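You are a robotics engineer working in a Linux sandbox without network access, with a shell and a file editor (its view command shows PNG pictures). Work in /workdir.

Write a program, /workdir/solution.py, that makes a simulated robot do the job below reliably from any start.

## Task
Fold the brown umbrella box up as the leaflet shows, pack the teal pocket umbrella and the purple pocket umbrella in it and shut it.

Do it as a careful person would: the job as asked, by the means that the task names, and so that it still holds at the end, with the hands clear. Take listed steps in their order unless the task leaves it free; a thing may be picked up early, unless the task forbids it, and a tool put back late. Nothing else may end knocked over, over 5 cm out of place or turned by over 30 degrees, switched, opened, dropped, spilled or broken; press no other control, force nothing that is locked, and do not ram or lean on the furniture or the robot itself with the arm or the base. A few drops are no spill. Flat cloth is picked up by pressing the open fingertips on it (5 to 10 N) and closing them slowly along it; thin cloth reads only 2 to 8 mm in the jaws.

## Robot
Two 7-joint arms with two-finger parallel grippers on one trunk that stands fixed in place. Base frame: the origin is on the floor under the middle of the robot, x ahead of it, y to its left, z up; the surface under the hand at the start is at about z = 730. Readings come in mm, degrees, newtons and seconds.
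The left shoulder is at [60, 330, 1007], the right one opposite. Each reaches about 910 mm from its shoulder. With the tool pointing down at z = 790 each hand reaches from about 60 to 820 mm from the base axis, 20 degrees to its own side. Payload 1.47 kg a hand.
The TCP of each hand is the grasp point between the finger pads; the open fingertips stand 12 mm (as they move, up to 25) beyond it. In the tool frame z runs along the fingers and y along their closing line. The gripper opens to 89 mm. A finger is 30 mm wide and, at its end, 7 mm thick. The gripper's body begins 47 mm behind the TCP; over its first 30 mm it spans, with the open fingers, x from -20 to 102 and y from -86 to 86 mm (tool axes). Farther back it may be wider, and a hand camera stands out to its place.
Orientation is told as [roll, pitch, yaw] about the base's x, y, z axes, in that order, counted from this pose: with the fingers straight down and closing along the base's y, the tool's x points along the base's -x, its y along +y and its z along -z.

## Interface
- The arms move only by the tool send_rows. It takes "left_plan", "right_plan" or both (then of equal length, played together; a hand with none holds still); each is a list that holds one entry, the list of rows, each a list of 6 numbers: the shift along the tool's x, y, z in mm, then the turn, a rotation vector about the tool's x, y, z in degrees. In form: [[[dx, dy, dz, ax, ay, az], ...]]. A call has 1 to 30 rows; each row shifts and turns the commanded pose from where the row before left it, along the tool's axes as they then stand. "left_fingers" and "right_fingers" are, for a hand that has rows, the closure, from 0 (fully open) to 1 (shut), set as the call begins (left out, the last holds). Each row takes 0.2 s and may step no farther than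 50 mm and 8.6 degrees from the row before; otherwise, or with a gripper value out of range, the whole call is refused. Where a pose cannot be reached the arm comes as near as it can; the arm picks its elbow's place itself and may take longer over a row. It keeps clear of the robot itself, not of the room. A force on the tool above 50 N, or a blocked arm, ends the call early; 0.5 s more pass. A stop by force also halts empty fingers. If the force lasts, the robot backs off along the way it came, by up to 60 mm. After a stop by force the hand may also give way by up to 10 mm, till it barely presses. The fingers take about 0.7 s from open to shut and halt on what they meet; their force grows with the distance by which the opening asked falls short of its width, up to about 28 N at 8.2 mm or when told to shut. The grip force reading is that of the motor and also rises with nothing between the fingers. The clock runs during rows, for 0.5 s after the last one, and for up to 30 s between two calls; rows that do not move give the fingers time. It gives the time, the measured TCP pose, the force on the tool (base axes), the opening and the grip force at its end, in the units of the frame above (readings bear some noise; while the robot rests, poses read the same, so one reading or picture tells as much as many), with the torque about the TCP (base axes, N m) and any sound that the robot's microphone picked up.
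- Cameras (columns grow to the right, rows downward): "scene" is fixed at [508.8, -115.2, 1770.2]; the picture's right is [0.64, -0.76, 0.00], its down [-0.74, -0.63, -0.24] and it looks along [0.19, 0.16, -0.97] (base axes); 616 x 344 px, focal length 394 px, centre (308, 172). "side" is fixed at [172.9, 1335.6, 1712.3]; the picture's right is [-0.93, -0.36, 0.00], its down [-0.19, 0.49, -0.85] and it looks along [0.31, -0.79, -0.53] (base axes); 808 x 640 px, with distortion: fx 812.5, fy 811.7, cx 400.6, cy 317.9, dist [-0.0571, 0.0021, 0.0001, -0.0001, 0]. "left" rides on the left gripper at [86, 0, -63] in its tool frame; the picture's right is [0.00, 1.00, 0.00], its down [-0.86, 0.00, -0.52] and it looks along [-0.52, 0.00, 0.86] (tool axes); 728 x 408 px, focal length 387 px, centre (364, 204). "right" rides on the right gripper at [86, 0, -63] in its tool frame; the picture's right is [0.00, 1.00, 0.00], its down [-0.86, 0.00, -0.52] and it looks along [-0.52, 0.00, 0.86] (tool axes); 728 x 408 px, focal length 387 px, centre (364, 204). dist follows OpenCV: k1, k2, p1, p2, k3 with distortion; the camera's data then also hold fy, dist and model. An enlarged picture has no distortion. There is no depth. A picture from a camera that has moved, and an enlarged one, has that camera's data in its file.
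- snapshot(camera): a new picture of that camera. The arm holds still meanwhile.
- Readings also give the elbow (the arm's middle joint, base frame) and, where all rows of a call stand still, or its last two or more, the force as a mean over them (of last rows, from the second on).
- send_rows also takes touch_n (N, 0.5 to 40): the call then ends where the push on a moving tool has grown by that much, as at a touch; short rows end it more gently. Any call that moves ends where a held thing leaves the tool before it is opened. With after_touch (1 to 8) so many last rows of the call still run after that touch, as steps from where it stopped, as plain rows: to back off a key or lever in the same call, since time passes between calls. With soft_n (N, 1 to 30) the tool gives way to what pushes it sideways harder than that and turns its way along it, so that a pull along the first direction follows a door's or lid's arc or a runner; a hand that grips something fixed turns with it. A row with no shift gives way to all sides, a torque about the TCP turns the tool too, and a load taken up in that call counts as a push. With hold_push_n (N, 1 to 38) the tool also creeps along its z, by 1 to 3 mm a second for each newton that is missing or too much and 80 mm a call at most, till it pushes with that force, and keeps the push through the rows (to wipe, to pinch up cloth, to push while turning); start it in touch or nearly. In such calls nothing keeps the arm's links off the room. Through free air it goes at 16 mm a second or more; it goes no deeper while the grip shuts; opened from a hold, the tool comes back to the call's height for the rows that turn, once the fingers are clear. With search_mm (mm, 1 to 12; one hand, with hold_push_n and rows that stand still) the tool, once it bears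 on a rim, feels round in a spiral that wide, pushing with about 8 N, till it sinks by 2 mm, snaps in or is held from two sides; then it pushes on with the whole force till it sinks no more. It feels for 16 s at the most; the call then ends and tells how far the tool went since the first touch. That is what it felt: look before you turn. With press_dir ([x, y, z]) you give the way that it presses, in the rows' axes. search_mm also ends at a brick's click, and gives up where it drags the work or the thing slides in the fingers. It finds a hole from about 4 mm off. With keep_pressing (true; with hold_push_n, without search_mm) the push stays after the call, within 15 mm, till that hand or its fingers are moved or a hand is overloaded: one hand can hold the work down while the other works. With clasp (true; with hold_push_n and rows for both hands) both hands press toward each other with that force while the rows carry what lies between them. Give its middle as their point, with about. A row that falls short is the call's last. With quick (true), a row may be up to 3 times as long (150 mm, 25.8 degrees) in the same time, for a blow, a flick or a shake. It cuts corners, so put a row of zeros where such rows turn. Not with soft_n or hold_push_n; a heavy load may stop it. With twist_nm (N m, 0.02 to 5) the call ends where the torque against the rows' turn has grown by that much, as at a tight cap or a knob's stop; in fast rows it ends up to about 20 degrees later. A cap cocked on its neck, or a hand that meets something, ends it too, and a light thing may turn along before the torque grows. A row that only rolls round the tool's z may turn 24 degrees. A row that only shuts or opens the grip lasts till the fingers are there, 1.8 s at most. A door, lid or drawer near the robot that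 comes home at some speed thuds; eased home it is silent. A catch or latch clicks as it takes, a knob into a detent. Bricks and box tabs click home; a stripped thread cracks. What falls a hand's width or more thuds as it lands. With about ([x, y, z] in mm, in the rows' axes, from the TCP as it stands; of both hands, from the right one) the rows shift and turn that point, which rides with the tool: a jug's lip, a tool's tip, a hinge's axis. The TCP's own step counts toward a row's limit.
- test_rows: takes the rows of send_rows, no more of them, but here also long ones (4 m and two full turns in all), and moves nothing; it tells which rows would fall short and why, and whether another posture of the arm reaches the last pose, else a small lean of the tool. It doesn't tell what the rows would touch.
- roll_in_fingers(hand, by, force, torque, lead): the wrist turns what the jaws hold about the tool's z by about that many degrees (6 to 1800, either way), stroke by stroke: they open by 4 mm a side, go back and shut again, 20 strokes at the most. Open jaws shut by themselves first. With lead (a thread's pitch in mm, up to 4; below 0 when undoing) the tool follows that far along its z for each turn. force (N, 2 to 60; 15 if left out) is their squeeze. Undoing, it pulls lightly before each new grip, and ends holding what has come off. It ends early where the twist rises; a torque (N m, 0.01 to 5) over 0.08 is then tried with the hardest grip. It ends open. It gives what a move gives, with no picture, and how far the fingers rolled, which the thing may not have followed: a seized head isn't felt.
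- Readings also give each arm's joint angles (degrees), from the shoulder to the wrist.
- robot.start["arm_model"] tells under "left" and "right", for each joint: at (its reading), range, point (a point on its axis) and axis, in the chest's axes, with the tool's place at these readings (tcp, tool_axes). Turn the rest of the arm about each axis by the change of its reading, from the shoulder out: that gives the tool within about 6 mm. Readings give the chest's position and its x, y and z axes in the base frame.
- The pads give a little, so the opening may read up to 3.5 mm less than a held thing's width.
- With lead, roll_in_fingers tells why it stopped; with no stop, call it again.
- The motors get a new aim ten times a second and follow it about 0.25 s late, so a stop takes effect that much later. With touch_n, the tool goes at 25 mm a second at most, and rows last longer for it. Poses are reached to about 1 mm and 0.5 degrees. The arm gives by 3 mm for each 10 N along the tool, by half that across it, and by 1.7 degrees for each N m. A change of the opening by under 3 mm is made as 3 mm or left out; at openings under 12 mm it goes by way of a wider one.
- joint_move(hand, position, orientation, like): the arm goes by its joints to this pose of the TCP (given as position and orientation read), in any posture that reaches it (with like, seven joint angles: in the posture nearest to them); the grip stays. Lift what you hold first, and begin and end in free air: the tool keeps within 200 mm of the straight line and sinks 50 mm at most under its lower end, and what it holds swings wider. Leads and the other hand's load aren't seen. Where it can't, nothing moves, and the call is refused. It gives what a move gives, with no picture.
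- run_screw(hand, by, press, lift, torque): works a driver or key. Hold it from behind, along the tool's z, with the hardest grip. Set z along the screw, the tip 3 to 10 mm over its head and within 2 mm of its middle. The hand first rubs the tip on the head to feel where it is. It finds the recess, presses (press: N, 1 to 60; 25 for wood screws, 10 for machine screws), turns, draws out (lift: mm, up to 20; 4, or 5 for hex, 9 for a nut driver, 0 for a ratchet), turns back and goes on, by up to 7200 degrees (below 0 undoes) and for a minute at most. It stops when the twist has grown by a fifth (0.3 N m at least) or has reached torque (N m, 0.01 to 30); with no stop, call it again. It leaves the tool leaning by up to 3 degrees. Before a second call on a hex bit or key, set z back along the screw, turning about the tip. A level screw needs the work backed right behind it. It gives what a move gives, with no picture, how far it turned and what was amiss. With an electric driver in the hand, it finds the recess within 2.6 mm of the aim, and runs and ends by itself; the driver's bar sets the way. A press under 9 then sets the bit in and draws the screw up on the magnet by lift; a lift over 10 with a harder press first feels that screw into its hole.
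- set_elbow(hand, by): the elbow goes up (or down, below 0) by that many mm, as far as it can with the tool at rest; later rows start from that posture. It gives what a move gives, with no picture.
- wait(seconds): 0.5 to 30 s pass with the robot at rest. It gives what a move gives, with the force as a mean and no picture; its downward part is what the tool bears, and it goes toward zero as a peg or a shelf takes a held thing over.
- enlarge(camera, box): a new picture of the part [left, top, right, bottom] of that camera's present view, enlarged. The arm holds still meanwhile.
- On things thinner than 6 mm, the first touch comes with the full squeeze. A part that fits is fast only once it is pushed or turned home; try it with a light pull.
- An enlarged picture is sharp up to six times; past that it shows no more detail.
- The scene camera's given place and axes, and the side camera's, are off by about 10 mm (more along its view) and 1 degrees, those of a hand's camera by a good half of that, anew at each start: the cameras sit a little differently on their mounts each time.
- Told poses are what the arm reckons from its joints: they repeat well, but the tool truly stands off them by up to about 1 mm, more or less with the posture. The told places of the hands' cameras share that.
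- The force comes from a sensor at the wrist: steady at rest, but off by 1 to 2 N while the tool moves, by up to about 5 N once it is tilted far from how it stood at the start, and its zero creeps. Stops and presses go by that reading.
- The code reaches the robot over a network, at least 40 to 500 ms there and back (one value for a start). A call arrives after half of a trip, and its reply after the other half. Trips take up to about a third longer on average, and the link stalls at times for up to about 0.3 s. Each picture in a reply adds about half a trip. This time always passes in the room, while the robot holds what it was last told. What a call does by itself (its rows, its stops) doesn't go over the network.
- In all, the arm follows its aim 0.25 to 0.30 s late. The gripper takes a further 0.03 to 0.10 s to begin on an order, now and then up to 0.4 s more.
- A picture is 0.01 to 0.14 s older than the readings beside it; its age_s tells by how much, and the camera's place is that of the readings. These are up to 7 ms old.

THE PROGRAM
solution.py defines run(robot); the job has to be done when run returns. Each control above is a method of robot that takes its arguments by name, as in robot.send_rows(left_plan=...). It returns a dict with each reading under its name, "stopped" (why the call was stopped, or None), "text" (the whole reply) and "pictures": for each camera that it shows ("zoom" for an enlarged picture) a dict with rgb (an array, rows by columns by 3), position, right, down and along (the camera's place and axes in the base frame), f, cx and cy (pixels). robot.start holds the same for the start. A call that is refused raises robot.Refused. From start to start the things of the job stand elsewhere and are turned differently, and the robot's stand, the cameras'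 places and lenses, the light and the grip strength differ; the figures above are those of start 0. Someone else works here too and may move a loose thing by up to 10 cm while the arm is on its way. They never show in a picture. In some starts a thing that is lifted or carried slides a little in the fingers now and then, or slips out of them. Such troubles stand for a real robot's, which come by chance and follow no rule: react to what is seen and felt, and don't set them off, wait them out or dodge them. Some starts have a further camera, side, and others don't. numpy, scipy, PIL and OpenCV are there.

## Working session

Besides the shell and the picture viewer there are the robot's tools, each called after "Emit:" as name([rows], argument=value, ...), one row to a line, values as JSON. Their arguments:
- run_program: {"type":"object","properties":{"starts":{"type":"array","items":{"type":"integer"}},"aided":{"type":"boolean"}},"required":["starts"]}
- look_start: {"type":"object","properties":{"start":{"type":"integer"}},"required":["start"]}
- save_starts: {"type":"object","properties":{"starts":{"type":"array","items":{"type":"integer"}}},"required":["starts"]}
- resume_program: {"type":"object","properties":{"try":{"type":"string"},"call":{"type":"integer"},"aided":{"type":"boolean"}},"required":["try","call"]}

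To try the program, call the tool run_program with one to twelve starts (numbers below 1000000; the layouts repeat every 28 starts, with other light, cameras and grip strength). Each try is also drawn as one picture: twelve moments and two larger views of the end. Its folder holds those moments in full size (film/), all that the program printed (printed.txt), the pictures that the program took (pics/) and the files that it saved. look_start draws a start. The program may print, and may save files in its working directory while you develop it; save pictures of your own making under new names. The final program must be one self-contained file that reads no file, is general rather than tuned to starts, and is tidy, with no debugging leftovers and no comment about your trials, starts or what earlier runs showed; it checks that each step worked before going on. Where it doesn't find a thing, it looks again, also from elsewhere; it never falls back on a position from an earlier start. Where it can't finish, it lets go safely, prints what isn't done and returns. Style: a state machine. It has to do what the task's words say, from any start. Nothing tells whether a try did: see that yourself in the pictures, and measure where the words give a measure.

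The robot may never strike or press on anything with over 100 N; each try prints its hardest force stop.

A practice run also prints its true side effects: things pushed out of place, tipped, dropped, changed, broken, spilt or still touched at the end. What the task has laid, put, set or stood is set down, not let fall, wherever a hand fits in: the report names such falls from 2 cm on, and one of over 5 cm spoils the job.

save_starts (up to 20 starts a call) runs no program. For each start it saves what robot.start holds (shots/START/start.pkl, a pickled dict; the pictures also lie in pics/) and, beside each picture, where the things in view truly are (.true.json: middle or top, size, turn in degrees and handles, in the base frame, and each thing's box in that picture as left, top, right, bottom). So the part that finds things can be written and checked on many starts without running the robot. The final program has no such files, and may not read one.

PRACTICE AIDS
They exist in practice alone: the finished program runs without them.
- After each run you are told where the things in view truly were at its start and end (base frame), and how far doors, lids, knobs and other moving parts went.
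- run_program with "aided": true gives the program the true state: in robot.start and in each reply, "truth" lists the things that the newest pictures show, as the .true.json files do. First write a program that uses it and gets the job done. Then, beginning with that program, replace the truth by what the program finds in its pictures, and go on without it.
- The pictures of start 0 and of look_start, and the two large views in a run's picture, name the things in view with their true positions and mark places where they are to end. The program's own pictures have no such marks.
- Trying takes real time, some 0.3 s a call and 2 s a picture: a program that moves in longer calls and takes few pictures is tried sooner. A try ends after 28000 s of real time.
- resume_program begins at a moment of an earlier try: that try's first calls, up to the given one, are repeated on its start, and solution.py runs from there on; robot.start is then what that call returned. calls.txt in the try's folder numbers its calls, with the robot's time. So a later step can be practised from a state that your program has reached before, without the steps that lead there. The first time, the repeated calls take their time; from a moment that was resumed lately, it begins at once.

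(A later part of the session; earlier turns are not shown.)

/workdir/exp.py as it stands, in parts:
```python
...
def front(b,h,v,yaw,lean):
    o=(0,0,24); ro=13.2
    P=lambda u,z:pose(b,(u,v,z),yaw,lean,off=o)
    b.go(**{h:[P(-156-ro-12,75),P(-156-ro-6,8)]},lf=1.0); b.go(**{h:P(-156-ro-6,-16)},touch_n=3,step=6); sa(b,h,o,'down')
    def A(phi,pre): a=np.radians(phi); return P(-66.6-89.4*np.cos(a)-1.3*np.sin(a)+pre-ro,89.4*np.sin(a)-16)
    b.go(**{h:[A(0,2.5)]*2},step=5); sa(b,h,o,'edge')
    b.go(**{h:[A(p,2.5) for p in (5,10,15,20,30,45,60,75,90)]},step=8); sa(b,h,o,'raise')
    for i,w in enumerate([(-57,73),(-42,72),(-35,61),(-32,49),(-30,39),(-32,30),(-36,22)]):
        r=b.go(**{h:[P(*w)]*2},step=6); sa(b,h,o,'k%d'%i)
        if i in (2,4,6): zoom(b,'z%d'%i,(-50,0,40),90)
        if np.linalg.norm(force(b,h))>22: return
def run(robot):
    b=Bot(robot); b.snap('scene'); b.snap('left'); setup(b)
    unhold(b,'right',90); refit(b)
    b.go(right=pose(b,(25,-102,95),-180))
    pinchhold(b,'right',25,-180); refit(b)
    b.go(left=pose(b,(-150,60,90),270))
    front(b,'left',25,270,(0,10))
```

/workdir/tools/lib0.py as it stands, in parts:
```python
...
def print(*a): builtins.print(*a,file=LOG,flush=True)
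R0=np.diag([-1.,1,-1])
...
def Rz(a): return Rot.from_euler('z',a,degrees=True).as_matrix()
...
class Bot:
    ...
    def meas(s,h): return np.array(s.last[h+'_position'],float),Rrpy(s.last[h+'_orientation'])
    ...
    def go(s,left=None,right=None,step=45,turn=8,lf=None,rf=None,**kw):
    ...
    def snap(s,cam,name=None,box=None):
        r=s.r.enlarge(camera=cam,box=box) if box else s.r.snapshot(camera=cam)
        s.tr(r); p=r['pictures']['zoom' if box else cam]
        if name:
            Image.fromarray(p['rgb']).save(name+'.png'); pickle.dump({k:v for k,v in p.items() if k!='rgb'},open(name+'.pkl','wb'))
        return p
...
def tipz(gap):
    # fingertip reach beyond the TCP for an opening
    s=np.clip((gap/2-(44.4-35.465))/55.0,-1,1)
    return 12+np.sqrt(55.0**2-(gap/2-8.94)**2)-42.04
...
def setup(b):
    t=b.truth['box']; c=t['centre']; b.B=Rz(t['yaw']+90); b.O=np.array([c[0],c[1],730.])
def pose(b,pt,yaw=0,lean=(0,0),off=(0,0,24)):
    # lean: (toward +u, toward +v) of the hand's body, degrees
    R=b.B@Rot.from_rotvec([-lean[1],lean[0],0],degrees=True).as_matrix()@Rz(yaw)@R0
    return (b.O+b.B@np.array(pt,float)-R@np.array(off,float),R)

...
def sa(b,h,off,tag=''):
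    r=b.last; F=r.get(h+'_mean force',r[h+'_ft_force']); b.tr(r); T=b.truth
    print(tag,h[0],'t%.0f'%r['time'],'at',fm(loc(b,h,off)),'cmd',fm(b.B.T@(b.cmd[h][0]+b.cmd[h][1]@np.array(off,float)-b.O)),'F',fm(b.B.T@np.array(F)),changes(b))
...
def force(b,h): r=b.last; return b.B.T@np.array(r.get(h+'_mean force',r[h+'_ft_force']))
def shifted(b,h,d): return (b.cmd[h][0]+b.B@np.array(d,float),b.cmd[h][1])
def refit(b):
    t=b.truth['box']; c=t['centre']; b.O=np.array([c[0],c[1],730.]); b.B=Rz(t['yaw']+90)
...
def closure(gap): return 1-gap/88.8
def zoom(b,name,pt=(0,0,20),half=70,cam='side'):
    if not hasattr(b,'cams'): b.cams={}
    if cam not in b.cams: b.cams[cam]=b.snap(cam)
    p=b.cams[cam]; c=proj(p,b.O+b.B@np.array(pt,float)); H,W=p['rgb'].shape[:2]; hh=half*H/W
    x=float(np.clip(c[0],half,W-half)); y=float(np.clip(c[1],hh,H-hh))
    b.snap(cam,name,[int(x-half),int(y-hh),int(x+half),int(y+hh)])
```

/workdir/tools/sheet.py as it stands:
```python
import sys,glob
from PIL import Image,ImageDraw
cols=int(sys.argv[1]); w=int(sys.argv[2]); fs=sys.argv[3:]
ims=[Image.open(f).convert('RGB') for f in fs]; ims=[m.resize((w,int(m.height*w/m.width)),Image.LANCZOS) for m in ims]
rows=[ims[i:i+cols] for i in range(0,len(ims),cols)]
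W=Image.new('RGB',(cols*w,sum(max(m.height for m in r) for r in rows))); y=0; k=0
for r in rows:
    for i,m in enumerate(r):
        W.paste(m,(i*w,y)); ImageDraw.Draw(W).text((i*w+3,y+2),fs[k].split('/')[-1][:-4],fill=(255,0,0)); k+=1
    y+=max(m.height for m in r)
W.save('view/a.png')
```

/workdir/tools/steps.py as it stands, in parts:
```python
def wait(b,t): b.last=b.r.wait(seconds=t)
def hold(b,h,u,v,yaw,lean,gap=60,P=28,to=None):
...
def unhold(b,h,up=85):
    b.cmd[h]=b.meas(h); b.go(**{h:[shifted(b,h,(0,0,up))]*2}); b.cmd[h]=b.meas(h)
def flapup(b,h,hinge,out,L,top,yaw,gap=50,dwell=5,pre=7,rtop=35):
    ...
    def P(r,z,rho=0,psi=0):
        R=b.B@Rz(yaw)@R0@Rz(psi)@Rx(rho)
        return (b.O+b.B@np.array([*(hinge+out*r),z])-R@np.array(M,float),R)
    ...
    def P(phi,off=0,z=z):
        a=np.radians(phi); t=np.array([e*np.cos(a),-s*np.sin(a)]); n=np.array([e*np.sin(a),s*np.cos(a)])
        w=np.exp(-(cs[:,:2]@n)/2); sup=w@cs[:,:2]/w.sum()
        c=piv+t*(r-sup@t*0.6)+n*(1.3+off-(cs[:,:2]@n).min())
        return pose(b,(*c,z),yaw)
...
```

Emit:
resume_program(try="021_start6", call=69, aided=true)

```text
start 6: the program ran to its end; ended at 192 s after 25 calls; force stops 0; side effects: umbrella box is still touched; umbrella box inner is still touched; umbrella box right side is still touched; picture: runs/022_start6/film.png
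truly, at the start (base frame, mm): brown umbrella box middle [475.0, 56.0, 731.0], turned -90.0 degrees; teal pocket umbrella middle [526.0, 321.0, 744.0], turned -71.0 degrees; brown umbrella box inside top [476.0, 56.0, 733.0], turned -90.0 degrees; purple pocket umbrella middle [518.0, -217.0, 744.0], turned -91.0 degrees; brown umbrella box right side middle [474.0, -67.0, 731.0], turned to 0.0 degrees (shut 90.0, open 0.0); brown umbrella box right front ear middle [384.0, -66.0, 731.0], turned to -0.0 degrees (shut 90.0, open 0.0); brown umbrella box left front ear middle [385.0, 180.0, 731.0], turned to -0.0 degrees (shut 90.0, open 0.0); brown umbrella box right back ear middle [561.0, -67.0, 731.0], turned to 0.0 degrees (shut 90.0, open 0.0); brown umbrella box left side middle [475.0, 180.0, 731.0], turned to 0.0 degrees (shut 90.0, open 0.0); brown umbrella box front wall middle [386.0, 57.0, 731.0], turned to -0.0 degrees (shut 90.0, open 0.0); brown umbrella box left back ear middle [563.0, 179.0, 731.0], turned to 0.0 degrees (shut 90.0, open 0.0); brown umbrella box wall top middle [361.0, 57.0, 731.0], turned to -0.0 degrees (shut 90.0, open 0.0); brown umbrella box inner wall middle [337.0, 57.0, 731.0], turned to 0.0 degrees (shut 90.0, open 0.0); brown umbrella box right lid wing middle [648.0, -58.0, 731.0], turned to 0.0 degrees (shut 90.0, open 0.0); brown umbrella box back wall middle [563.0, 56.0, 731.0], turned to -0.0 degrees (shut 90.0, open 0.0); brown umbrella box left lid wing middle [649.0, 168.0, 731.0], turned to 0.0 degrees (shut 90.0, open 0.0)
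truly, at the end (base frame, mm): brown umbrella box middle [427.0, 61.0, 731.0], turned -92.0 degrees; teal pocket umbrella middle [526.0, 321.0, 744.0], turned -71.0 degrees; brown umbrella box inside top [429.0, 61.0, 733.0], turned -92.0 degrees; purple pocket umbrella middle [518.0, -217.0, 744.0], turned -91.0 degrees; brown umbrella box right side middle [425.0, -40.0, 753.0], turned to 89.9 degrees (shut 90.0, open 0.0); brown umbrella box inner wall middle [382.0, 62.0, 758.0], turned to 40.7 degrees (shut 90.0, open 0.0); brown umbrella box wall top middle [365.0, 63.0, 774.0], turned to 97.2 degrees (shut 90.0, open 0.0); brown umbrella box right back ear middle [488.0, -18.0, 753.0], turned to 91.4 degrees (shut 90.0, open 0.0); brown umbrella box front wall middle [361.0, 63.0, 753.0], turned to 90.4 degrees (shut 90.0, open 0.0); brown umbrella box left front ear middle [367.0, 137.0, 753.0], turned to 92.3 degrees (shut 90.0, open 0.0); brown umbrella box left side middle [430.0, 162.0, 753.0], turned to 90.3 degrees (shut 90.0, open 0.0); brown umbrella box left back ear middle [492.0, 136.0, 753.0], turned to 90.9 degrees (shut 90.0, open 0.0); brown umbrella box back wall middle [516.0, 59.0, 732.0], turned to 0.2 degrees (shut 90.0, open 0.0); brown umbrella box right lid wing middle [598.0, -56.0, 732.0], turned to 0.2 degrees (shut 90.0, open 0.0); brown umbrella box lid middle [599.0, 57.0, 732.0], turned to -0.1 degrees (shut 90.0, open 0.0); brown umbrella box left lid wing middle [604.0, 170.0, 732.0], turned to -0.0 degrees (shut 90.0, open 0.0)
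truly, parts that move: brown umbrella box right side turns from 90 (shut) to 0 (open) degrees: 0 at the start, 0 to 146.2 on the way, 89.9 at the end; brown umbrella box right front ear turns from 90 (shut) to 0 (open) degrees: -0 at the start, -27.9 to 138.5 on the way, 89.8 at the end; brown umbrella box left front ear turns from 90 (shut) to 0 (open) degrees: -0 at the start, -24.9 to 134.7 on the way, 92.3 at the end; brown umbrella box right back ear turns from 90 (shut) to 0 (open) degrees: 0 at the start, -27.9 to 157.5 on the way, 91.4 at the end; brown umbrella box left side turns from 90 (shut) to 0 (open) degrees: 0 at the start, 0 to 145 on the way, 90.3 at the end; brown umbrella box front wall turns from 90 (shut) to 0 (open) degrees: -0 at the start, -0.1 to 91.5 on the way, 90.4 at the end; brown umbrella box left back ear turns from 90 (shut) to 0 (open) degrees: 0 at the start, -24.9 to 157.3 on the way, 90.9 at the end; brown umbrella box wall top turns from 90 (shut) to 0 (open) degrees: -0 at the start, -0.6 to 97.2 on the way, 97.2 at the end
```

```bash
cd /workdir; cat runs/022_start6/log.txt; python3 tools/sheet.py 3 600 runs/022_start6/z*.png
```

```text
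pinch gap 2.7 r t170 at 25.5,-100.1,4.6 cmd 25.0,-101.0,4.7 F -0.0,0.3,-0.1 lbe=91 lfe=77 ls=85 rbe=91 rfe=80 rs=90 box=-1,1,2/0/0
hold r t171 at 26.9,-99.1,4.2 cmd 25.0,-101.0,4.7 F -5.1,-4.0,17.5 box=1,3,1/0/0
down l t176 at -175.7,25.0,-15.7 cmd -175.2,25.0,-16.0 F 0.2,0.3,-0.1 box=0,0,1/0/0
edge l t177 at -169.3,26.2,-16.6 cmd -166.7,25.0,-16.0 F -4.3,1.2,1.1 iw=-1 wt=-1 box=1,0,1/0/0
raise l t181 at -79.2,25.2,73.6 cmd -78.6,25.0,73.4 F -2.0,-1.2,-0.5 fw=83 iw=6 lfe=88 ls=80 rfe=89 rs=89 wt=7 box=3,1,1/-1/0
k0 l t183 at -60.0,25.5,72.8 cmd -57.0,25.0,73.0 F -4.1,1.2,-0.2 fw=91 iw=11 lfe=92 rfe=94 wt=14 box=5,2,2/-1/0
k1 l t184 at -45.1,25.3,71.9 cmd -42.0,25.0,72.0 F -5.6,-0.7,0.8 iw=13 lfe=96 rfe=107 wt=27 box=6,2,1/-2/0
k2 l t186 at -36.6,25.2,62.9 cmd -35.0,25.0,61.0 F -4.6,1.0,3.4 fw=92 lfe=99 rfe=108 wt=48
k3 l t188 at -32.6,24.8,53.5 cmd -32.0,25.0,49.0 F -5.5,1.6,9.0 fw=91 iw=18 lfe=100 ls=84 wt=64 box=7,2,1/-2/0
k4 l t189 at -27.8,24.0,46.6 cmd -30.0,25.0,39.0 F -3.4,0.6,13.1 iw=40 lfe=99 ls=85 rfe=102 wt=61
k5 l t191 at -29.2,24.0,35.0 cmd -32.0,25.0,30.0 F 0.7,-0.3,5.3 iw=36 lfe=94 ls=89 rfe=90 wt=90
k6 l t192 at -30.7,23.6,28.9 cmd -36.0,25.0,22.0 F 2.9,0.0,8.6 fw=90 iw=41 lfe=93 ls=90 rs=90 wt=97 box=6,2,1/-2/0
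```

View /workdir/view/a.png

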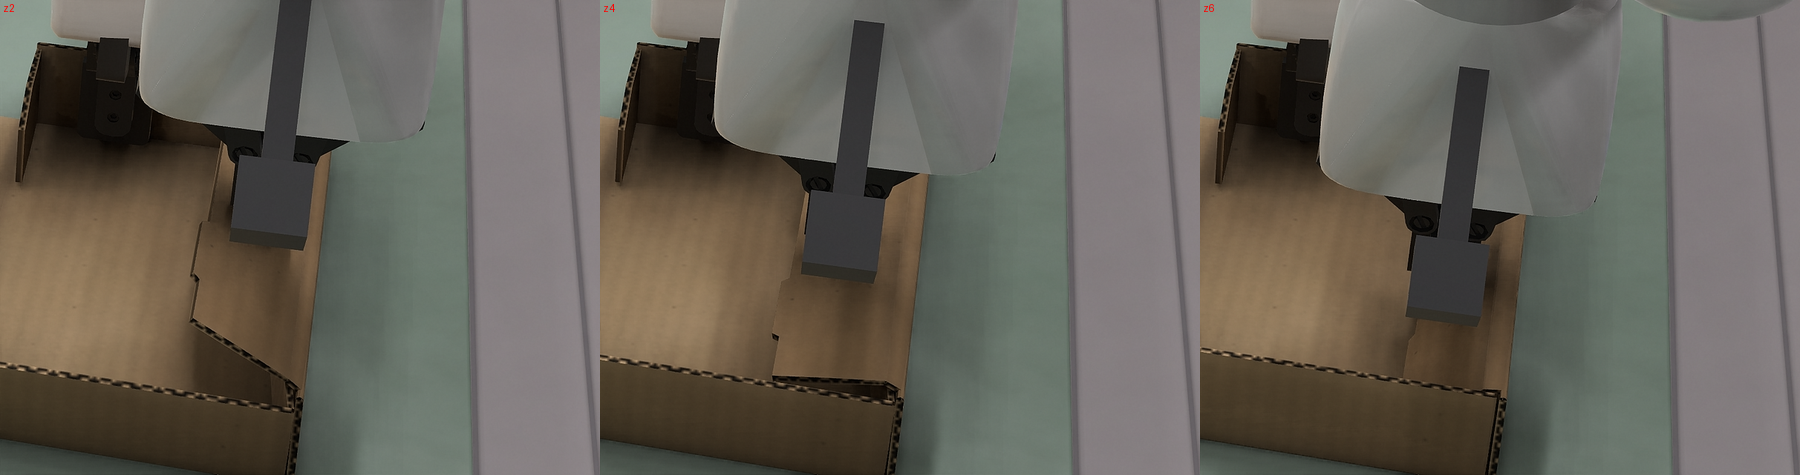

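```bash
cd /workdir
python3 - <<'E'
s=open('exp.py').read()
a=s.index("    for i,w in enumerate([(-57"); e=s.index("def run(")
s=s[:a]+'''    for i,w in enumerate([(-52,73),(-37,72),(-30,61),(-28,49),(-27,39),(-30,30),(-34,24),(-38,18),(-42,13),(-45,10),(-48,8),(-51,8),(-54,8),(-57,8)]):
        if i==6: refit(b); sa(b,'right',o,'holder')
        r=b.go(**{h:[P(*w)]*2},step=6); sa(b,h,o,'k%d'%i)
        if i in (8,11,13): zoom(b,'z%d'%i,(-50,0,40),90); b.snap(h,'l%d'%i)
        if np.linalg.norm(force(b,h))>30: break
    wait(b,5)
    b.go(**{h:[P(-35,12),P(-25,30),P(-25,90)]},step=10); sa(b,h,o,'free'); b.snap(h,'l20'); zoom(b,'z20',(-50,0,40),90)
'''+s[e:]
open('exp.py','w').write(s)
E
cat tools/lib0.py tools/steps.py exp.py > solution.py
```

```text
(no output)
```

Emit:
resume_program(try="021_start6", call=69, aided=true)

```text
start 6: the program ran to its end; ended at 211 s after 39 calls; force stops 0; side effects: umbrella box is still touched; umbrella box right side is still touched; picture: runs/023_start6/film.png
truly, at the start (base frame, mm): brown umbrella box middle [475.0, 56.0, 731.0], turned -90.0 degrees; teal pocket umbrella middle [526.0, 321.0, 744.0], turned -71.0 degrees; brown umbrella box inside top [476.0, 56.0, 733.0], turned -90.0 degrees; purple pocket umbrella middle [518.0, -217.0, 744.0], turned -91.0 degrees; brown umbrella box right side middle [474.0, -67.0, 731.0], turned to 0.0 degrees (shut 90.0, open 0.0); brown umbrella box right front ear middle [384.0, -66.0, 731.0], turned to -0.0 degrees (shut 90.0, open 0.0); brown umbrella box left front ear middle [385.0, 180.0, 731.0], turned to -0.0 degrees (shut 90.0, open 0.0); brown umbrella box right back ear middle [561.0, -67.0, 731.0], turned to 0.0 degrees (shut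 90.0, open 0.0); brown umbrella box left side middle [475.0, 180.0, 731.0], turned to 0.0 degrees (shut 90.0, open 0.0); brown umbrella box front wall middle [386.0, 57.0, 731.0], turned to -0.0 degrees (shut 90.0, open 0.0); brown umbrella box left back ear middle [563.0, 179.0, 731.0], turned to 0.0 degrees (shut 90.0, open 0.0); brown umbrella box wall top middle [361.0, 57.0, 731.0], turned to -0.0 degrees (shut 90.0, open 0.0); brown umbrella box inner wall middle [337.0, 57.0, 731.0], turned to 0.0 degrees (shut 90.0, open 0.0); brown umbrella box right lid wing middle [648.0, -58.0, 731.0], turned to 0.0 degrees (shut 90.0, open 0.0); brown umbrella box back wall middle [563.0, 56.0, 731.0], turned to -0.0 degrees (shut 90.0, open 0.0); brown umbrella box left lid wing middle [649.0, 168.0, 731.0], turned to 0.0 degrees (shut 90.0, open 0.0)
truly, at the end (base frame, mm): brown umbrella box middle [420.0, 62.0, 731.0], turned -89.0 degrees; teal pocket umbrella middle [526.0, 321.0, 744.0], turned -71.0 degrees; brown umbrella box inside top [422.0, 62.0, 733.0], turned -89.0 degrees; purple pocket umbrella middle [518.0, -217.0, 744.0], turned -91.0 degrees; brown umbrella box right side middle [422.0, -40.0, 753.0], turned to 89.2 degrees (shut 90.0, open 0.0); brown umbrella box right back ear middle [484.0, -14.0, 753.0], turned to 91.3 degrees (shut 90.0, open 0.0); brown umbrella box inner wall middle [346.0, 61.0, 785.0], turned to 34.0 degrees (shut 90.0, open 0.0); brown umbrella box right front ear middle [357.0, -14.0, 753.0], turned to 86.5 degrees (shut 90.0, open 0.0); brown umbrella box wall top middle [328.0, 60.0, 769.0], turned to 56.9 degrees (shut 90.0, open 0.0); brown umbrella box left front ear middle [352.0, 137.0, 755.0], turned to 83.0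 degrees (shut 90.0, open 0.0); brown umbrella box front wall middle [340.0, 61.0, 749.0], turned to 51.5 degrees (shut 90.0, open 0.0); brown umbrella box left side middle [418.0, 165.0, 753.0], turned to 84.7 degrees (shut 90.0, open 0.0); brown umbrella box back wall middle [509.0, 64.0, 731.0], turned to 0.2 degrees (shut 90.0, open 0.0); brown umbrella box left back ear middle [482.0, 142.0, 755.0], turned to 90.9 degrees (shut 90.0, open 0.0); brown umbrella box right lid wing middle [596.0, -48.0, 732.0], turned to 0.1 degrees (shut 90.0, open 0.0); brown umbrella box lid middle [592.0, 65.0, 732.0], turned to -0.1 degrees (shut 90.0, open 0.0)
truly, parts that move: brown umbrella box right side turns from 90 (shut) to 0 (open) degrees: 0 at the start, 0 to 90 on the way, 89.2 at the end; brown umbrella box right front ear turns from 90 (shut) to 0 (open) degrees: -0 at the start, -0 to 108 on the way, 86.5 at the end; brown umbrella box left front ear turns from 90 (shut) to 0 (open) degrees: -0 at the start, -0 to 100 on the way, 83 at the end; brown umbrella box right back ear turns from 90 (shut) to 0 (open) degrees: 0 at the start, 0 to 91.4 on the way, 91.3 at the end; brown umbrella box left side turns from 90 (shut) to 0 (open) degrees: 0 at the start, 0 to 90.3 on the way, 84.7 at the end; brown umbrella box front wall turns from 90 (shut) to 0 (open) degrees: -0 at the start, -0.1 to 91.5 on the way, 51.5 at the end; brown umbrella box left back ear turns from 90 (shut) to 0 (open) degrees: 0 at the start, 0 to 91 on the way, 90.9 at the end; brown umbrella box wall top turns from 90 (shut) to 0 (open) degrees: -0 at the start, -0.1 to 98.1 on the way, 56.9 at the end
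```

```bash
cd /workdir; cat runs/023_start6/log.txt; python3 tools/sheet.py 4 450 runs/023_start6/z{8,11,13,20}.png runs/023_start6/l{8,11,13,20}.png
```

```text
pinch gap 2.7 r t169 at 25.3,-101.3,4.7 cmd 25.0,-101.0,4.8 F 0.1,0.3,-0.1 lbe=91 lfe=77 ls=85 rbe=91 rfe=80 rs=90 box=0,0,2/0/0
hold r t171 at 27.6,-99.4,4.4 cmd 25.0,-101.0,4.8 F -3.9,-3.2,16.9 box=2,2,1/0/0
down l t176 at -175.3,25.0,-15.9 cmd -175.2,25.0,-16.0 F 0.1,0.0,0.0 box=0,0,1/0/0
edge l t177 at -169.8,26.1,-16.3 cmd -166.7,25.0,-16.0 F -3.7,0.8,0.4 box=1,0,1/0/0
raise l t181 at -79.6,25.5,73.5 cmd -78.6,25.0,73.4 F -1.9,-0.5,-0.3 fw=83 iw=6 lfe=88 ls=80 rfe=89 wt=7 box=3,1,1/-1/0
k0 l t183 at -54.6,25.3,71.7 cmd -52.0,25.0,73.0 F -5.2,0.9,0.5 fw=91 iw=12 lfe=94 rfe=100 wt=18 box=5,2,1/-2/0
k1 l t184 at -39.0,24.9,72.2 cmd -37.0,25.0,72.0 F -5.6,-0.4,1.2 fw=92 lfe=96 rfe=108 wt=33 box=7,2,1/-2/0
k2 l t186 at -31.8,24.7,62.7 cmd -30.0,25.0,61.0 F -4.8,0.1,3.2 lfe=100 ls=81 wt=53
k3 l t187 at -28.1,24.3,52.9 cmd -28.0,25.0,49.0 F -4.3,1.6,7.5 fw=91 iw=21 ls=84 rfe=107 wt=64
k4 l t189 at -24.7,23.9,45.9 cmd -27.0,25.0,39.0 F -3.1,0.1,11.1 iw=40 lfe=99 ls=85 rfe=102 wt=62
k5 l t190 at -27.0,23.8,34.6 cmd -30.0,25.0,30.0 F 0.7,-0.8,5.0 iw=38 lfe=94 ls=89 rfe=90 wt=87
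holder r t190 at 25.1,-101.0,4.1 cmd 19.7,-104.4,4.8 F -0.9,-0.4,19.3 box=0,0,1/-2/0
k6 l t191 at -31.8,23.8,27.5 cmd -34.0,25.0,24.0 F 0.8,-0.8,4.2 fw=90 lfe=93 ls=90 wt=94 box=0,1,1/-2/0
k7 l t192 at -33.9,23.7,22.9 cmd -38.0,25.0,18.0 F 2.1,0.4,6.4 iw=42 lfe=92 wt=97 box=-1,1,1/-2/0
k8 l t194 at -36.0,23.5,19.7 cmd -42.0,25.0,13.0 F 4.6,-0.1,8.0 iw=50 lfe=90 wt=98
k9 l t196 at -38.8,23.4,16.0 cmd -45.0,25.0,10.0 F 4.9,-0.2,7.3 iw=58 box=-2,1,1/-1/0
k10 l t197 at -39.8,23.2,15.5 cmd -48.0,25.0,8.0 F 7.1,0.0,9.3 fw=89 box=-3,1,1/-1/0
k11 l t198 at -42.6,22.7,15.5 cmd -51.0,25.0,8.0 F 7.8,-1.6,7.6 iw=59 box=-5,1,1/0/0
k12 l t200 at -44.7,22.4,15.6 cmd -54.0,25.0,8.0 F 8.9,-2.0,6.3 fw=88 iw=60 wt=97 box=-7,2,1/1/0
k13 l t201 at -46.5,21.8,15.7 cmd -57.0,25.0,8.0 F 10.6,-1.4,7.1 box=-8,2,1/1/0
free l t211 at -26.3,25.2,90.0 cmd -25.0,25.0,90.0 F -0.3,-0.1,-0.3 fw=52 iw=34 lfe=83 ls=85 rfe=86 rs=89 wt=57
```

View /workdir/view/a.png

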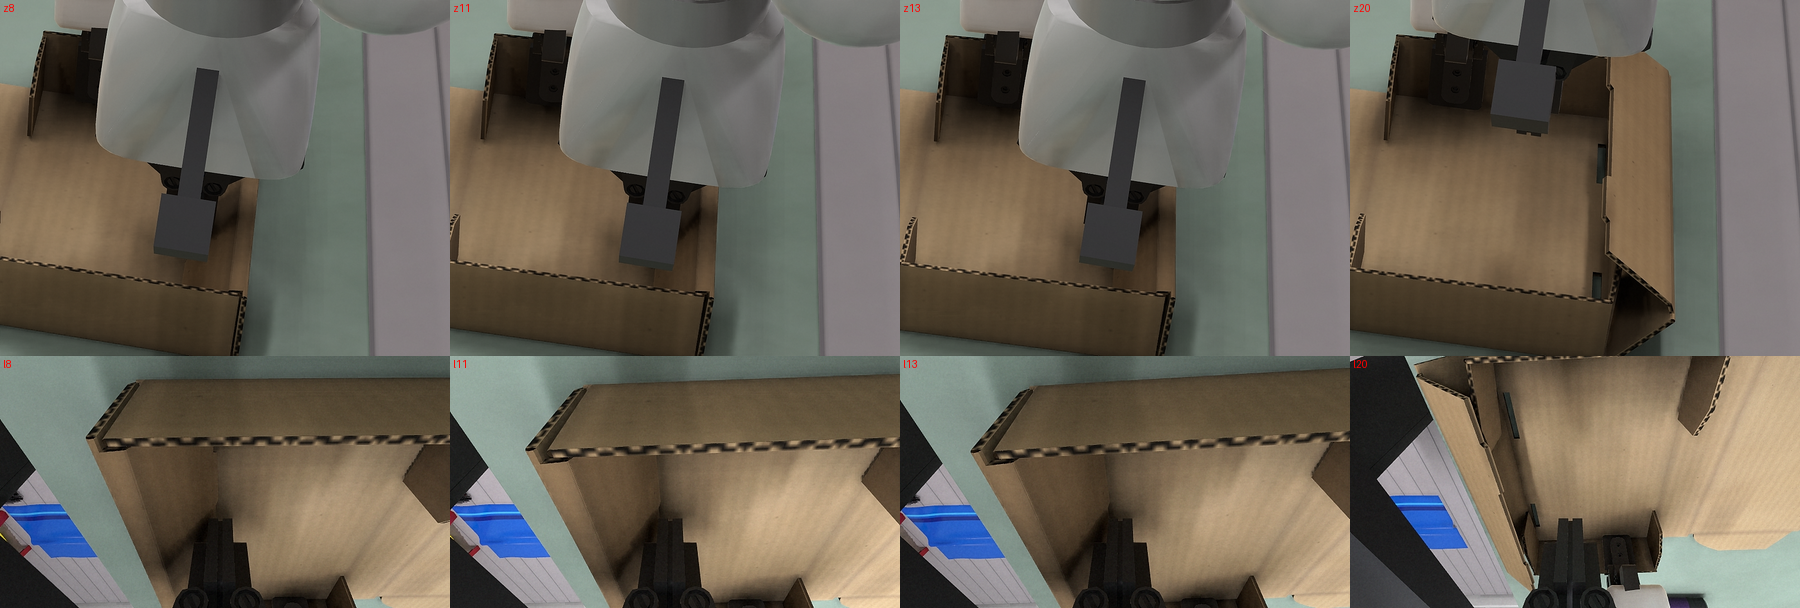

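```bash
cd /workdir; tail -8 runs/023_start6/calls.txt; cat > exp.py <<'E'
def lock(b,h,v,yaw,lean=(0,0)):
    P=lambda u2,z,g:pose(b,(u2-g/2,v,z),yaw,lean,off=(0,0,tipz(g)))
    o=(0,0,23.6)
    b.go(**{h:[P(-68,85,46)],h[0]+'f':closure(46)})
    for w in [(-66,60),(-50,55),(-36,46),(-30,38),(-30,28),(-33,20)]:
        b.go(**{h:[P(*w,46)]*2},step=6); sa(b,h,o,'f')
    b.snap(h,'l0')
    for i,w in enumerate([(-38,14,34),(-44,10,25),(-50,9,18),(-56,9,13),(-63,9,0)]):
        r=b.go(**{h:[P(*w)]*3,h[0]+'f':closure(w[2])},step=6); sa(b,h,o,'g%.1f %.1f'%(r[h+'_finger_gap'],r[h+'_finger_force'])); b.snap(h,'l%d'%(i+1))
        print([k+str(r[k]) for k in r if 'sound' in k or 'click' in str(r[k]) and k!='text'])
    wait(b,3)
    b.go(**{h:[b.cmd[h]]*3,h[0]+'f':closure(40)}); sa(b,h,o,'open')
    b.go(**{h:shifted(b,h,(0,0,80))}); sa(b,h,o,'free'); b.snap(h,'l9')
def run(robot):
    b=Bot(robot); b.snap('scene'); b.snap('left'); setup(b)
    lock(b,'left',10,270)
E
cat tools/lib0.py tools/steps.py exp.py > solution.py
```

```text
101 200.1 s send_rows
102 201.2 s send_rows
103 201.2 s enlarge
104 201.8 s snapshot
105 207.8 s wait
106 210.8 s send_rows
107 210.9 s snapshot
108 211.3 s enlarge
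```

Emit:
resume_program(try="023_start6", call=106, aided=true)

```text
start 6: the program ran to its end; ended at 238 s after 24 calls; force stops 0; side effects: umbrella box is still touched; umbrella box right side is still touched; picture: runs/024_start6/film.png
truly, at the start (base frame, mm): brown umbrella box middle [475.0, 56.0, 731.0], turned -90.0 degrees; teal pocket umbrella middle [526.0, 321.0, 744.0], turned -71.0 degrees; brown umbrella box inside top [476.0, 56.0, 733.0], turned -90.0 degrees; purple pocket umbrella middle [518.0, -217.0, 744.0], turned -91.0 degrees; brown umbrella box right side middle [474.0, -67.0, 731.0], turned to 0.0 degrees (shut 90.0, open 0.0); brown umbrella box right front ear middle [384.0, -66.0, 731.0], turned to -0.0 degrees (shut 90.0, open 0.0); brown umbrella box left front ear middle [385.0, 180.0, 731.0], turned to -0.0 degrees (shut 90.0, open 0.0); brown umbrella box right back ear middle [561.0, -67.0, 731.0], turned to 0.0 degrees (shut 90.0, open 0.0); brown umbrella box left side middle [475.0, 180.0, 731.0], turned to 0.0 degrees (shut 90.0, open 0.0); brown umbrella box front wall middle [386.0, 57.0, 731.0], turned to -0.0 degrees (shut 90.0, open 0.0); brown umbrella box left back ear middle [563.0, 179.0, 731.0], turned to 0.0 degrees (shut 90.0, open 0.0); brown umbrella box wall top middle [361.0, 57.0, 731.0], turned to -0.0 degrees (shut 90.0, open 0.0); brown umbrella box inner wall middle [337.0, 57.0, 731.0], turned to 0.0 degrees (shut 90.0, open 0.0); brown umbrella box right lid wing middle [648.0, -58.0, 731.0], turned to 0.0 degrees (shut 90.0, open 0.0); brown umbrella box back wall middle [563.0, 56.0, 731.0], turned to -0.0 degrees (shut 90.0, open 0.0); brown umbrella box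 left lid wing middle [649.0, 168.0, 731.0], turned to 0.0 degrees (shut 90.0, open 0.0)
truly, at the end (base frame, mm): brown umbrella box middle [421.0, 62.0, 731.0], turned -89.0 degrees; teal pocket umbrella middle [526.0, 321.0, 744.0], turned -71.0 degrees; brown umbrella box inside top [423.0, 62.0, 733.0], turned -89.0 degrees; purple pocket umbrella middle [518.0, -217.0, 744.0], turned -91.0 degrees; brown umbrella box right side middle [423.0, -40.0, 753.0], turned to 89.3 degrees (shut 90.0, open 0.0); brown umbrella box right back ear middle [485.0, -15.0, 753.0], turned to 91.3 degrees (shut 90.0, open 0.0); brown umbrella box wall top middle [358.0, 61.0, 775.0], turned to 77.2 degrees (shut 90.0, open 0.0); brown umbrella box inner wall middle [362.0, 61.0, 755.0], turned to 101.6 degrees (shut 90.0, open 0.0); brown umbrella box front wall middle [355.0, 61.0, 753.0], turned to 89.5 degrees (shut 90.0, open 0.0); brown umbrella box right front ear middle [359.0, -14.0, 753.0], turned to 89.5 degrees (shut 90.0, open 0.0); brown umbrella box left front ear middle [357.0, 135.0, 753.0], turned to 89.5 degrees (shut 90.0, open 0.0); brown umbrella box back wall middle [510.0, 63.0, 732.0], turned to 0.2 degrees (shut 90.0, open 0.0); brown umbrella box left side middle [420.0, 163.0, 753.0], turned to 89.2 degrees (shut 90.0, open 0.0); brown umbrella box right lid wing middle [597.0, -49.0, 732.0], turned to 0.1 degrees (shut 90.0, open 0.0); brown umbrella box left back ear middle [483.0, 140.0, 753.0], turned to 90.8 degrees (shut 90.0, open 0.0); brown umbrella box lid middle [593.0, 64.0, 732.0], turned to -0.2 degrees (shut 90.0, open 0.0)
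truly, parts that move: brown umbrella box right side turns from 90 (shut) to 0 (open) degrees: 0 at the start, 0 to 90 on the way, 89.3 at the end; brown umbrella box right front ear turns from 90 (shut) to 0 (open) degrees: -0 at the start, -0 to 108 on the way, 89.5 at the end; brown umbrella box left front ear turns from 90 (shut) to 0 (open) degrees: -0 at the start, -0 to 100 on the way, 89.5 at the end; brown umbrella box right back ear turns from 90 (shut) to 0 (open) degrees: 0 at the start, 0 to 91.4 on the way, 91.3 at the end; brown umbrella box left side turns from 90 (shut) to 0 (open) degrees: 0 at the start, 0 to 90.3 on the way, 89.2 at the end; brown umbrella box front wall turns from 90 (shut) to 0 (open) degrees: -0 at the start, -0.1 to 91.5 on the way, 89.5 at the end; brown umbrella box left back ear turns from 90 (shut) to 0 (open) degrees: 0 at the start, 0 to 91 on the way, 90.8 at the end; brown umbrella box wall top turns from 90 (shut) to 0 (open) degrees: -0 at the start, -0.1 to 98.1 on the way, 77.2 at the end
```

```bash
cd /workdir; cat runs/024_start6/log.txt; python3 tools/sheet.py 4 450 runs/024_start6/l?.png
```

```text
f l t214 at -88.4,10.3,59.0 cmd -89.0,10.0,59.5 F 0.1,-0.5,0.8 fw=51 iw=36 lbe=91 lfe=83 ls=85 rbe=91 rfe=86 rs=89 wt=64 box=1,0,1/1/0
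f l t216 at -72.7,9.6,54.0 cmd -73.0,10.0,54.5 F -0.3,0.1,0.6 fw=65 lfe=85 ls=84 rfe=88 wt=67
f l t217 at -58.8,9.7,45.5 cmd -59.0,10.0,45.5 F -0.8,-0.4,1.7 fw=77 iw=39 lfe=95 ls=86 rfe=89 wt=69
f l t218 at -52.3,10.2,37.9 cmd -53.0,10.0,37.5 F -0.2,0.1,1.7 fw=78 iw=41 lfe=88 ls=88 wt=74
f l t220 at -52.1,9.9,28.2 cmd -53.0,10.0,27.5 F 0.1,0.5,3.7 fw=82 iw=50 lfe=89 ls=90 rfe=90 rs=90 wt=76
f l t221 at -54.6,9.8,20.0 cmd -56.0,10.0,19.5 F 1.5,-0.5,3.1 fw=85 iw=58 rfe=89 wt=78
g34.7 1.4 l t223 at -53.0,9.6,15.7 cmd -55.0,10.0,14.8 F 2.8,-1.2,1.4 fw=87 iw=62 ls=89 rs=89 wt=83
[]
g25.4 0.8 l t224 at -55.3,10.0,11.1 cmd -56.5,10.0,11.2 F 2.3,0.1,2.8 fw=88 lfe=90 ls=90 rfe=90 rs=90 wt=94
[]
g22.6 11.0 l t226 at -55.6,10.1,11.1 cmd -59.0,10.0,10.4 F 5.0,-0.0,0.6 iw=65
[]
g19.5 16.3 l t228 at -57.9,9.5,11.5 cmd -62.5,10.0,10.3 F 6.3,-1.2,0.8 iw=79 ls=89 rs=89 wt=85
[]
g14.0 22.3 l t230 at -60.3,9.6,11.6 cmd -63.0,10.0,9.6 F 3.4,-0.1,4.8 fw=89 iw=100 wt=72
[]
open l t237 at -62.3,9.5,11.5 cmd -63.0,10.0,9.6 F 0.7,-0.1,-0.2 fw=90 iw=102 wt=77
free l t238 at -63.2,10.1,89.4 cmd -63.0,10.0,89.6 F 0.1,0.3,0.2 
```

View /workdir/view/a.png

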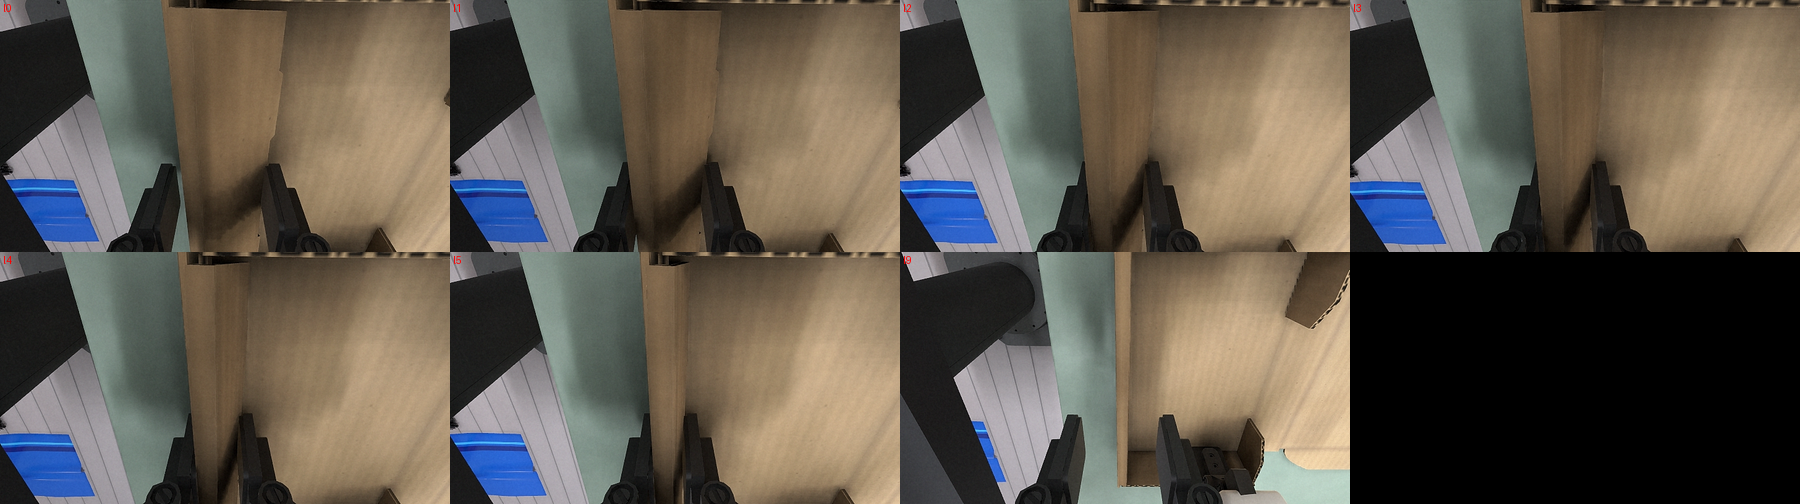

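```bash
cd /workdir
python3 - <<'E'
import pickle
D=pickle.load(open('runs/024_start6/data.pkl','rb'))
ks=set()
for c,r in D:
    for k in r:
        if not k.startswith(('left_','right_')) and k not in('time','chest position','chest axes','stopped'): print(r['time'],k,r[k])
print(D[-4][1])
E
tail -5 runs/024_start6/calls.txt; python3 -c "
import json
d=json.load(open('/workdir/shots/6/pics/000_scene.true.json'))
for x in (d['things'] if isinstance(d,dict) else d):
    if any(k in x['name'] for k in ('lid','teal','wall top','inner wall','inside')): print(x)
"
```

```text
212.4 left joints allow a turn about the tool's z of [310.0, -40.0]
214.2 left joints allow a turn about the tool's z of [310.0, -40.0]
215.7 left joints allow a turn about the tool's z of [300.0, -40.0]
217.1 left joints allow a turn about the tool's z of [310.0, -40.0]
218.4 left joints allow a turn about the tool's z of [350.0, -40.0]
219.6 left joints allow a turn about the tool's z of [350.0, -40.0]
220.9 left joints allow a turn about the tool's z of [350.0, -40.0]
222.6 left joints allow a turn about the tool's z of [350.0, -40.0]
224.2 left joints allow a turn about the tool's z of [350.0, -40.0]
225.9 left joints allow a turn about the tool's z of [350.0, -40.0]
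228.2 left joints allow a turn about the tool's z of [350.0, -40.0]
229.8 left joints allow a turn about the tool's z of [350.0, -40.0]
236.6 left joints allow a turn about the tool's z of [350.0, -40.0]
237.6 left joints allow a turn about the tool's z of [120.0, -40.0]
{'stopped': None, 'time': 228.2, 'left_position': [361.5, 70.5, 765.1], 'left_orientation': [1.1, -0.1, -88.8], 'left_ft_force': [6.3, -1.5, 0.7], 'left_mean force': [6.34, -1.09, 0.79], 'left_torque': [0.21, -0.41, -0.06], 'left_finger_gap': 19.5, 'left_finger_force': 16.3, 'left_joint angles': [27.1, 10.1, 13.0, 144.8, -6.9, 24.7, 137.3], 'left_elbow': [145.1, 273.0, 1286.9], 'right_position': [447.6, -39.8, 758.0], 'right_orientation': [-0.5, 0.5, -179.1], 'right_ft_force': [-3.0, 0.6, 19.8], 'right_mean force': [-2.88, 0.61, 19.9], 'right_still pressing with': 20, 'right_torque': [-0.02, 0.03, 0.35], 'right_finger_gap': 3.1, 'right_finger_force': 25.0, 'right_joint angles': [37.2, 22.8, -0.4, 126.0, 0.5, 30.6, 35.5], 'right_elbow': [189.1, -231.7, 1257.0], "left joints allow a turn about the tool's z of": [350.0, -40.0], 'chest position': [-0.2, 0.1, 1007.1], 'chest axes': [[1.0, 0.0, 0.0002], [0.0, 1.0, 0.0], [-0.0002, 0.0, 1.0]]}
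126 229.9 s snapshot
127 233.9 s wait
128 236.6 s send_rows
129 237.6 s send_rows
130 237.7 s snapshot
{'name': 'teal pocket umbrella', 'centre': [526.0, 321.0, 744.0], 'size': [46.0, 170.0, 28.0], 'yaw': -71.0, 'tilt': 0, 'foot_top_z': [730.0, 758.0], 'box': [195, 165, 227, 206]}
{'name': 'brown umbrella box inside', 'top': [476.0, 56.0, 733.0], 'size': [176.0, 96.0], 'yaw': -90.0}
{'name': 'brown umbrella box wall top', 'centre': [361.0, 57.0, 731.0], 'moves': 'turns', 'axis': [0.01, 1.0, 0.0], 'pivot': [365.0, 57.0, 731.0], 'now': -0.0, 'shut_open': [90.0, 0.0], 'box': [283, 226, 352, 241]}
{'name': 'brown umbrella box inner wall', 'centre': [337.0, 57.0, 731.0], 'handles': [[324.0, 57.0, 731.0]], 'moves': 'turns', 'axis': [0.01, 1.0, 0.0], 'pivot': [358.0, 57.0, 731.0], 'now': 0.0, 'shut_open': [90.0, 0.0], 'box': [284, 228, 354, 255]}
{'name': 'brown umbrella box right lid wing', 'centre': [648.0, -58.0, 731.0], 'handles': [[657.0, -69.0, 731.0]], 'moves': 'turns', 'axis': [-1.0, 0.01, 0.0], 'pivot': [645.0, -41.0, 731.0], 'now': 0.0, 'shut_open': [90.0, 0.0], 'box': [329, 112, 345, 148]}
{'name': 'brown umbrella box left lid wing', 'centre': [649.0, 168.0, 731.0], 'handles': [[659.0, 179.0, 731.0]], 'moves': 'turns', 'axis': [1.0, -0.01, 0.0], 'pivot': [646.0, 153.0, 731.0], 'now': 0.0, 'shut_open': [90.0, 0.0], 'box': [252, 124, 270, 161]}
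```

```bash
cd /workdir; python3 - <<'E'
s=open('exp.py').read()
lock=s[:s.index('def run(')]
prev=open('runs/023_start6/solution.py').read() if __import__('os').path.exists('runs/023_start6/solution.py') else ''
print(len(prev))
open('tools/steps.py','a').write(lock)
E
ls runs/023_start6 | head -30
cat > exp.py <<'E'
def letgo(b,h,gap=30,up=85):
    b.cmd[h]=b.meas(h); b.go(**{h:[b.cmd[h]]*2,h[0]+'f':closure(gap)}); unhold(b,h,up)
def seat(b,h,v,yaw):
    o=(0,0,24); P=lambda z:pose(b,(-62,v,z),yaw,off=o)
    b.go(**{h:[P(70),P(52)],h[0]+'f':1.0})
    r=b.go(**{h:P(30)},touch_n=20,step=4); sa(b,h,o,'seat'); print(r['text'][-400:])
    b.go(**{h:P(85)}); sa(b,h,o,'seated')
def grabturn(b,h,yaw,to,via=None):
    o=(0,0,24); H=lambda z:pose(b,(-63,0,z),yaw,off=o)
    b.go(**{h:[H(85),H(15)],h[0]+'f':closure(40)})
    r=b.go(**{h:[H(15)]*4,h[0]+'f':1.0}); print('gap',r[h+'_finger_gap'])
    p,R=b.cmd[h]; a0=np.degrees(np.arctan2(b.B[1,0],b.B[0,0])); W=[]; m=b.O+b.B@[100,0,0]; m1=np.array([to[0],to[1],730.])+Rz(to[2])@[100,0,0]
    for k in range(1,16):
        Q=Rz((to[2]-a0)*k/15); c=m+(m1-m)*k/15
        W.append((c+Q@(p-m),Q@R))
    b.go(**{h:W+[W[-1]]}); sa(b,h,o,'carried')
    b.go(**{h:[b.cmd[h]]*2,h[0]+'f':closure(40)}); b.go(**{h:shifted(b,h,(0,0,70))}); b.snap('scene'); refit(b); print('to',to,'now',b.O,b.truth['box']['yaw']+90)
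def run(robot):
    b=Bot(robot); b.snap('scene'); b.snap('left'); setup(b)
    seat(b,'left',10,270)
    letgo(b,'right'); b.go(left=pose(b,(100,150,100),270),right=pose(b,(100,-120,100),-270)); b.snap('scene'); refit(b)
    hold(b,'right',175,-30,-270,(0,-20),gap=0)
    flapup(b,'left',(182,97),(0,1),33,140,270,gap=40,rtop=26)
    hold(b,'left',175,45,270,(0,20),gap=0); unhold(b,'right')
    flapup(b,'right',(182,-97),(0,-1),33,140,-270,gap=40,rtop=26)
    unhold(b,'left'); b.go(left=(np.array([450,330,950.]),Rz(270)@R0),right=pose(b,(0,-60,95),-270)); b.snap('scene'); refit(b)
    grabturn(b,'right',-270,(425,-55,90))
    hold(b,'right',160,0,-360,(-20,0),gap=0)
    flapup(b,'left',(232.6,0),(1,0),34.5,150,180,gap=50,rtop=27)
    b.snap('scene','s0'); b.snap('side','s1')
E
cat tools/lib0.py tools/steps.py exp.py > solution.py
```

```text
15115
calls.txt
data.pkl
film
film.png
l11.pkl
l11.png
l13.pkl
l13.png
l20.pkl
l20.png
l8.pkl
l8.png
log.txt
pics
printed.txt
solution.py
z11.pkl
z11.png
z13.pkl
z13.png
z20.pkl
z20.png
z8.pkl
z8.png
```

Emit:
resume_program(try="024_start6", call=129, aided=true)

```text
start 6: the program ran to its end; ended at 345 s after 63 calls; force stops 0; side effects: umbrella box lid is still touched; picture: runs/025_start6/film.png
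truly, at the start (base frame, mm): brown umbrella box middle [475.0, 56.0, 731.0], turned -90.0 degrees; teal pocket umbrella middle [526.0, 321.0, 744.0], turned -71.0 degrees; brown umbrella box inside top [476.0, 56.0, 733.0], turned -90.0 degrees; purple pocket umbrella middle [518.0, -217.0, 744.0], turned -91.0 degrees; brown umbrella box right side middle [474.0, -67.0, 731.0], turned to 0.0 degrees (shut 90.0, open 0.0); brown umbrella box right front ear middle [384.0, -66.0, 731.0], turned to -0.0 degrees (shut 90.0, open 0.0); brown umbrella box left front ear middle [385.0, 180.0, 731.0], turned to -0.0 degrees (shut 90.0, open 0.0); brown umbrella box right back ear middle [561.0, -67.0, 731.0], turned to 0.0 degrees (shut 90.0, open 0.0); brown umbrella box left side middle [475.0, 180.0, 731.0], turned to 0.0 degrees (shut 90.0, open 0.0); brown umbrella box front wall middle [386.0, 57.0, 731.0], turned to -0.0 degrees (shut 90.0, open 0.0); brown umbrella box left back ear middle [563.0, 179.0, 731.0], turned to 0.0 degrees (shut 90.0, open 0.0); brown umbrella box wall top middle [361.0, 57.0, 731.0], turned to -0.0 degrees (shut 90.0, open 0.0); brown umbrella box inner wall middle [337.0, 57.0, 731.0], turned to 0.0 degrees (shut 90.0, open 0.0); brown umbrella box right lid wing middle [648.0, -58.0, 731.0], turned to 0.0 degrees (shut 90.0, open 0.0); brown umbrella box back wall middle [563.0, 56.0, 731.0], turned to -0.0 degrees (shut 90.0, open 0.0); brown umbrella box left lid wing middle [649.0, 168.0, 731.0], turned to 0.0 degrees (shut 90.0, open 0.0)
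truly, at the end (base frame, mm): brown umbrella box middle [428.0, -56.0, 732.0], turned 0.0 degrees; teal pocket umbrella middle [526.0, 321.0, 744.0], turned -71.0 degrees; purple pocket umbrella middle [518.0, -217.0, 744.0], turned -91.0 degrees; brown umbrella box lid middle [428.0, 115.0, 731.0], turned to 0.1 degrees (shut 90.0, open 0.0); brown umbrella box back wall middle [428.0, 32.0, 731.0], turned to -0.1 degrees (shut 90.0, open 0.0); brown umbrella box lid flap middle [428.0, 177.0, 749.0], turned to 87.6 degrees (shut 90.0, open 0.0); brown umbrella box right lid wing middle [527.0, 118.0, 747.0], turned to 82.6 degrees (shut 90.0, open 0.0); brown umbrella box left lid wing middle [328.0, 118.0, 747.0], turned to 80.3 degrees (shut 90.0, open 0.0); brown umbrella box right back ear middle [506.0, 7.0, 753.0], turned to 91.2 degrees (shut 90.0, open 0.0); brown umbrella box left back ear middle [351.0, 7.0, 753.0], turned to 90.7 degrees (shut 90.0, open 0.0); brown umbrella box right side middle [530.0, -56.0, 753.0], turned to 89.2 degrees (shut 90.0, open 0.0); brown umbrella box left side middle [326.0, -56.0, 753.0], turned to 89.0 degrees (shut 90.0, open 0.0); brown umbrella box inner wall middle [428.0, -116.0, 754.0], turned to 91.6 degrees (shut 90.0, open 0.0); brown umbrella box wall top middle [428.0, -120.0, 775.0], turned to 87.5 degrees (shut 90.0, open 0.0); brown umbrella box front wall middle [428.0, -123.0, 753.0], turned to 89.3 degrees (shut 90.0, open 0.0); brown umbrella box right front ear middle [503.0, -120.0, 753.0], turned to 89.5 degrees (shut 90.0, open 0.0)
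truly, parts that move: brown umbrella box right side turns from 90 (shut) to 0 (open) degrees: 0 at the start, 0 to 90 on the way, 89.2 at the end; brown umbrella box right front ear turns from 90 (shut) to 0 (open) degrees: -0 at the start, -0 to 89.5 on the way, 89.5 at the end; brown umbrella box left front ear turns from 90 (shut) to 0 (open) degrees: -0 at the start, -0 to 94.8 on the way, 89.5 at the end; brown umbrella box right back ear turns from 90 (shut) to 0 (open) degrees: 0 at the start, 0 to 91.3 on the way, 91.2 at the end; brown umbrella box left side turns from 90 (shut) to 0 (open) degrees: 0 at the start, 0 to 89.6 on the way, 89 at the end; brown umbrella box front wall turns from 90 (shut) to 0 (open) degrees: -0 at the start, -0 to 89.9 on the way, 89.3 at the end; brown umbrella box left back ear turns from 90 (shut) to 0 (open) degrees: 0 at the start, 0 to 90.9 on the way, 90.7 at the end; brown umbrella box wall top turns from 90 (shut) to 0 (open) degrees: -0 at the start, -0 to 94.2 on the way, 87.5 at the end
```

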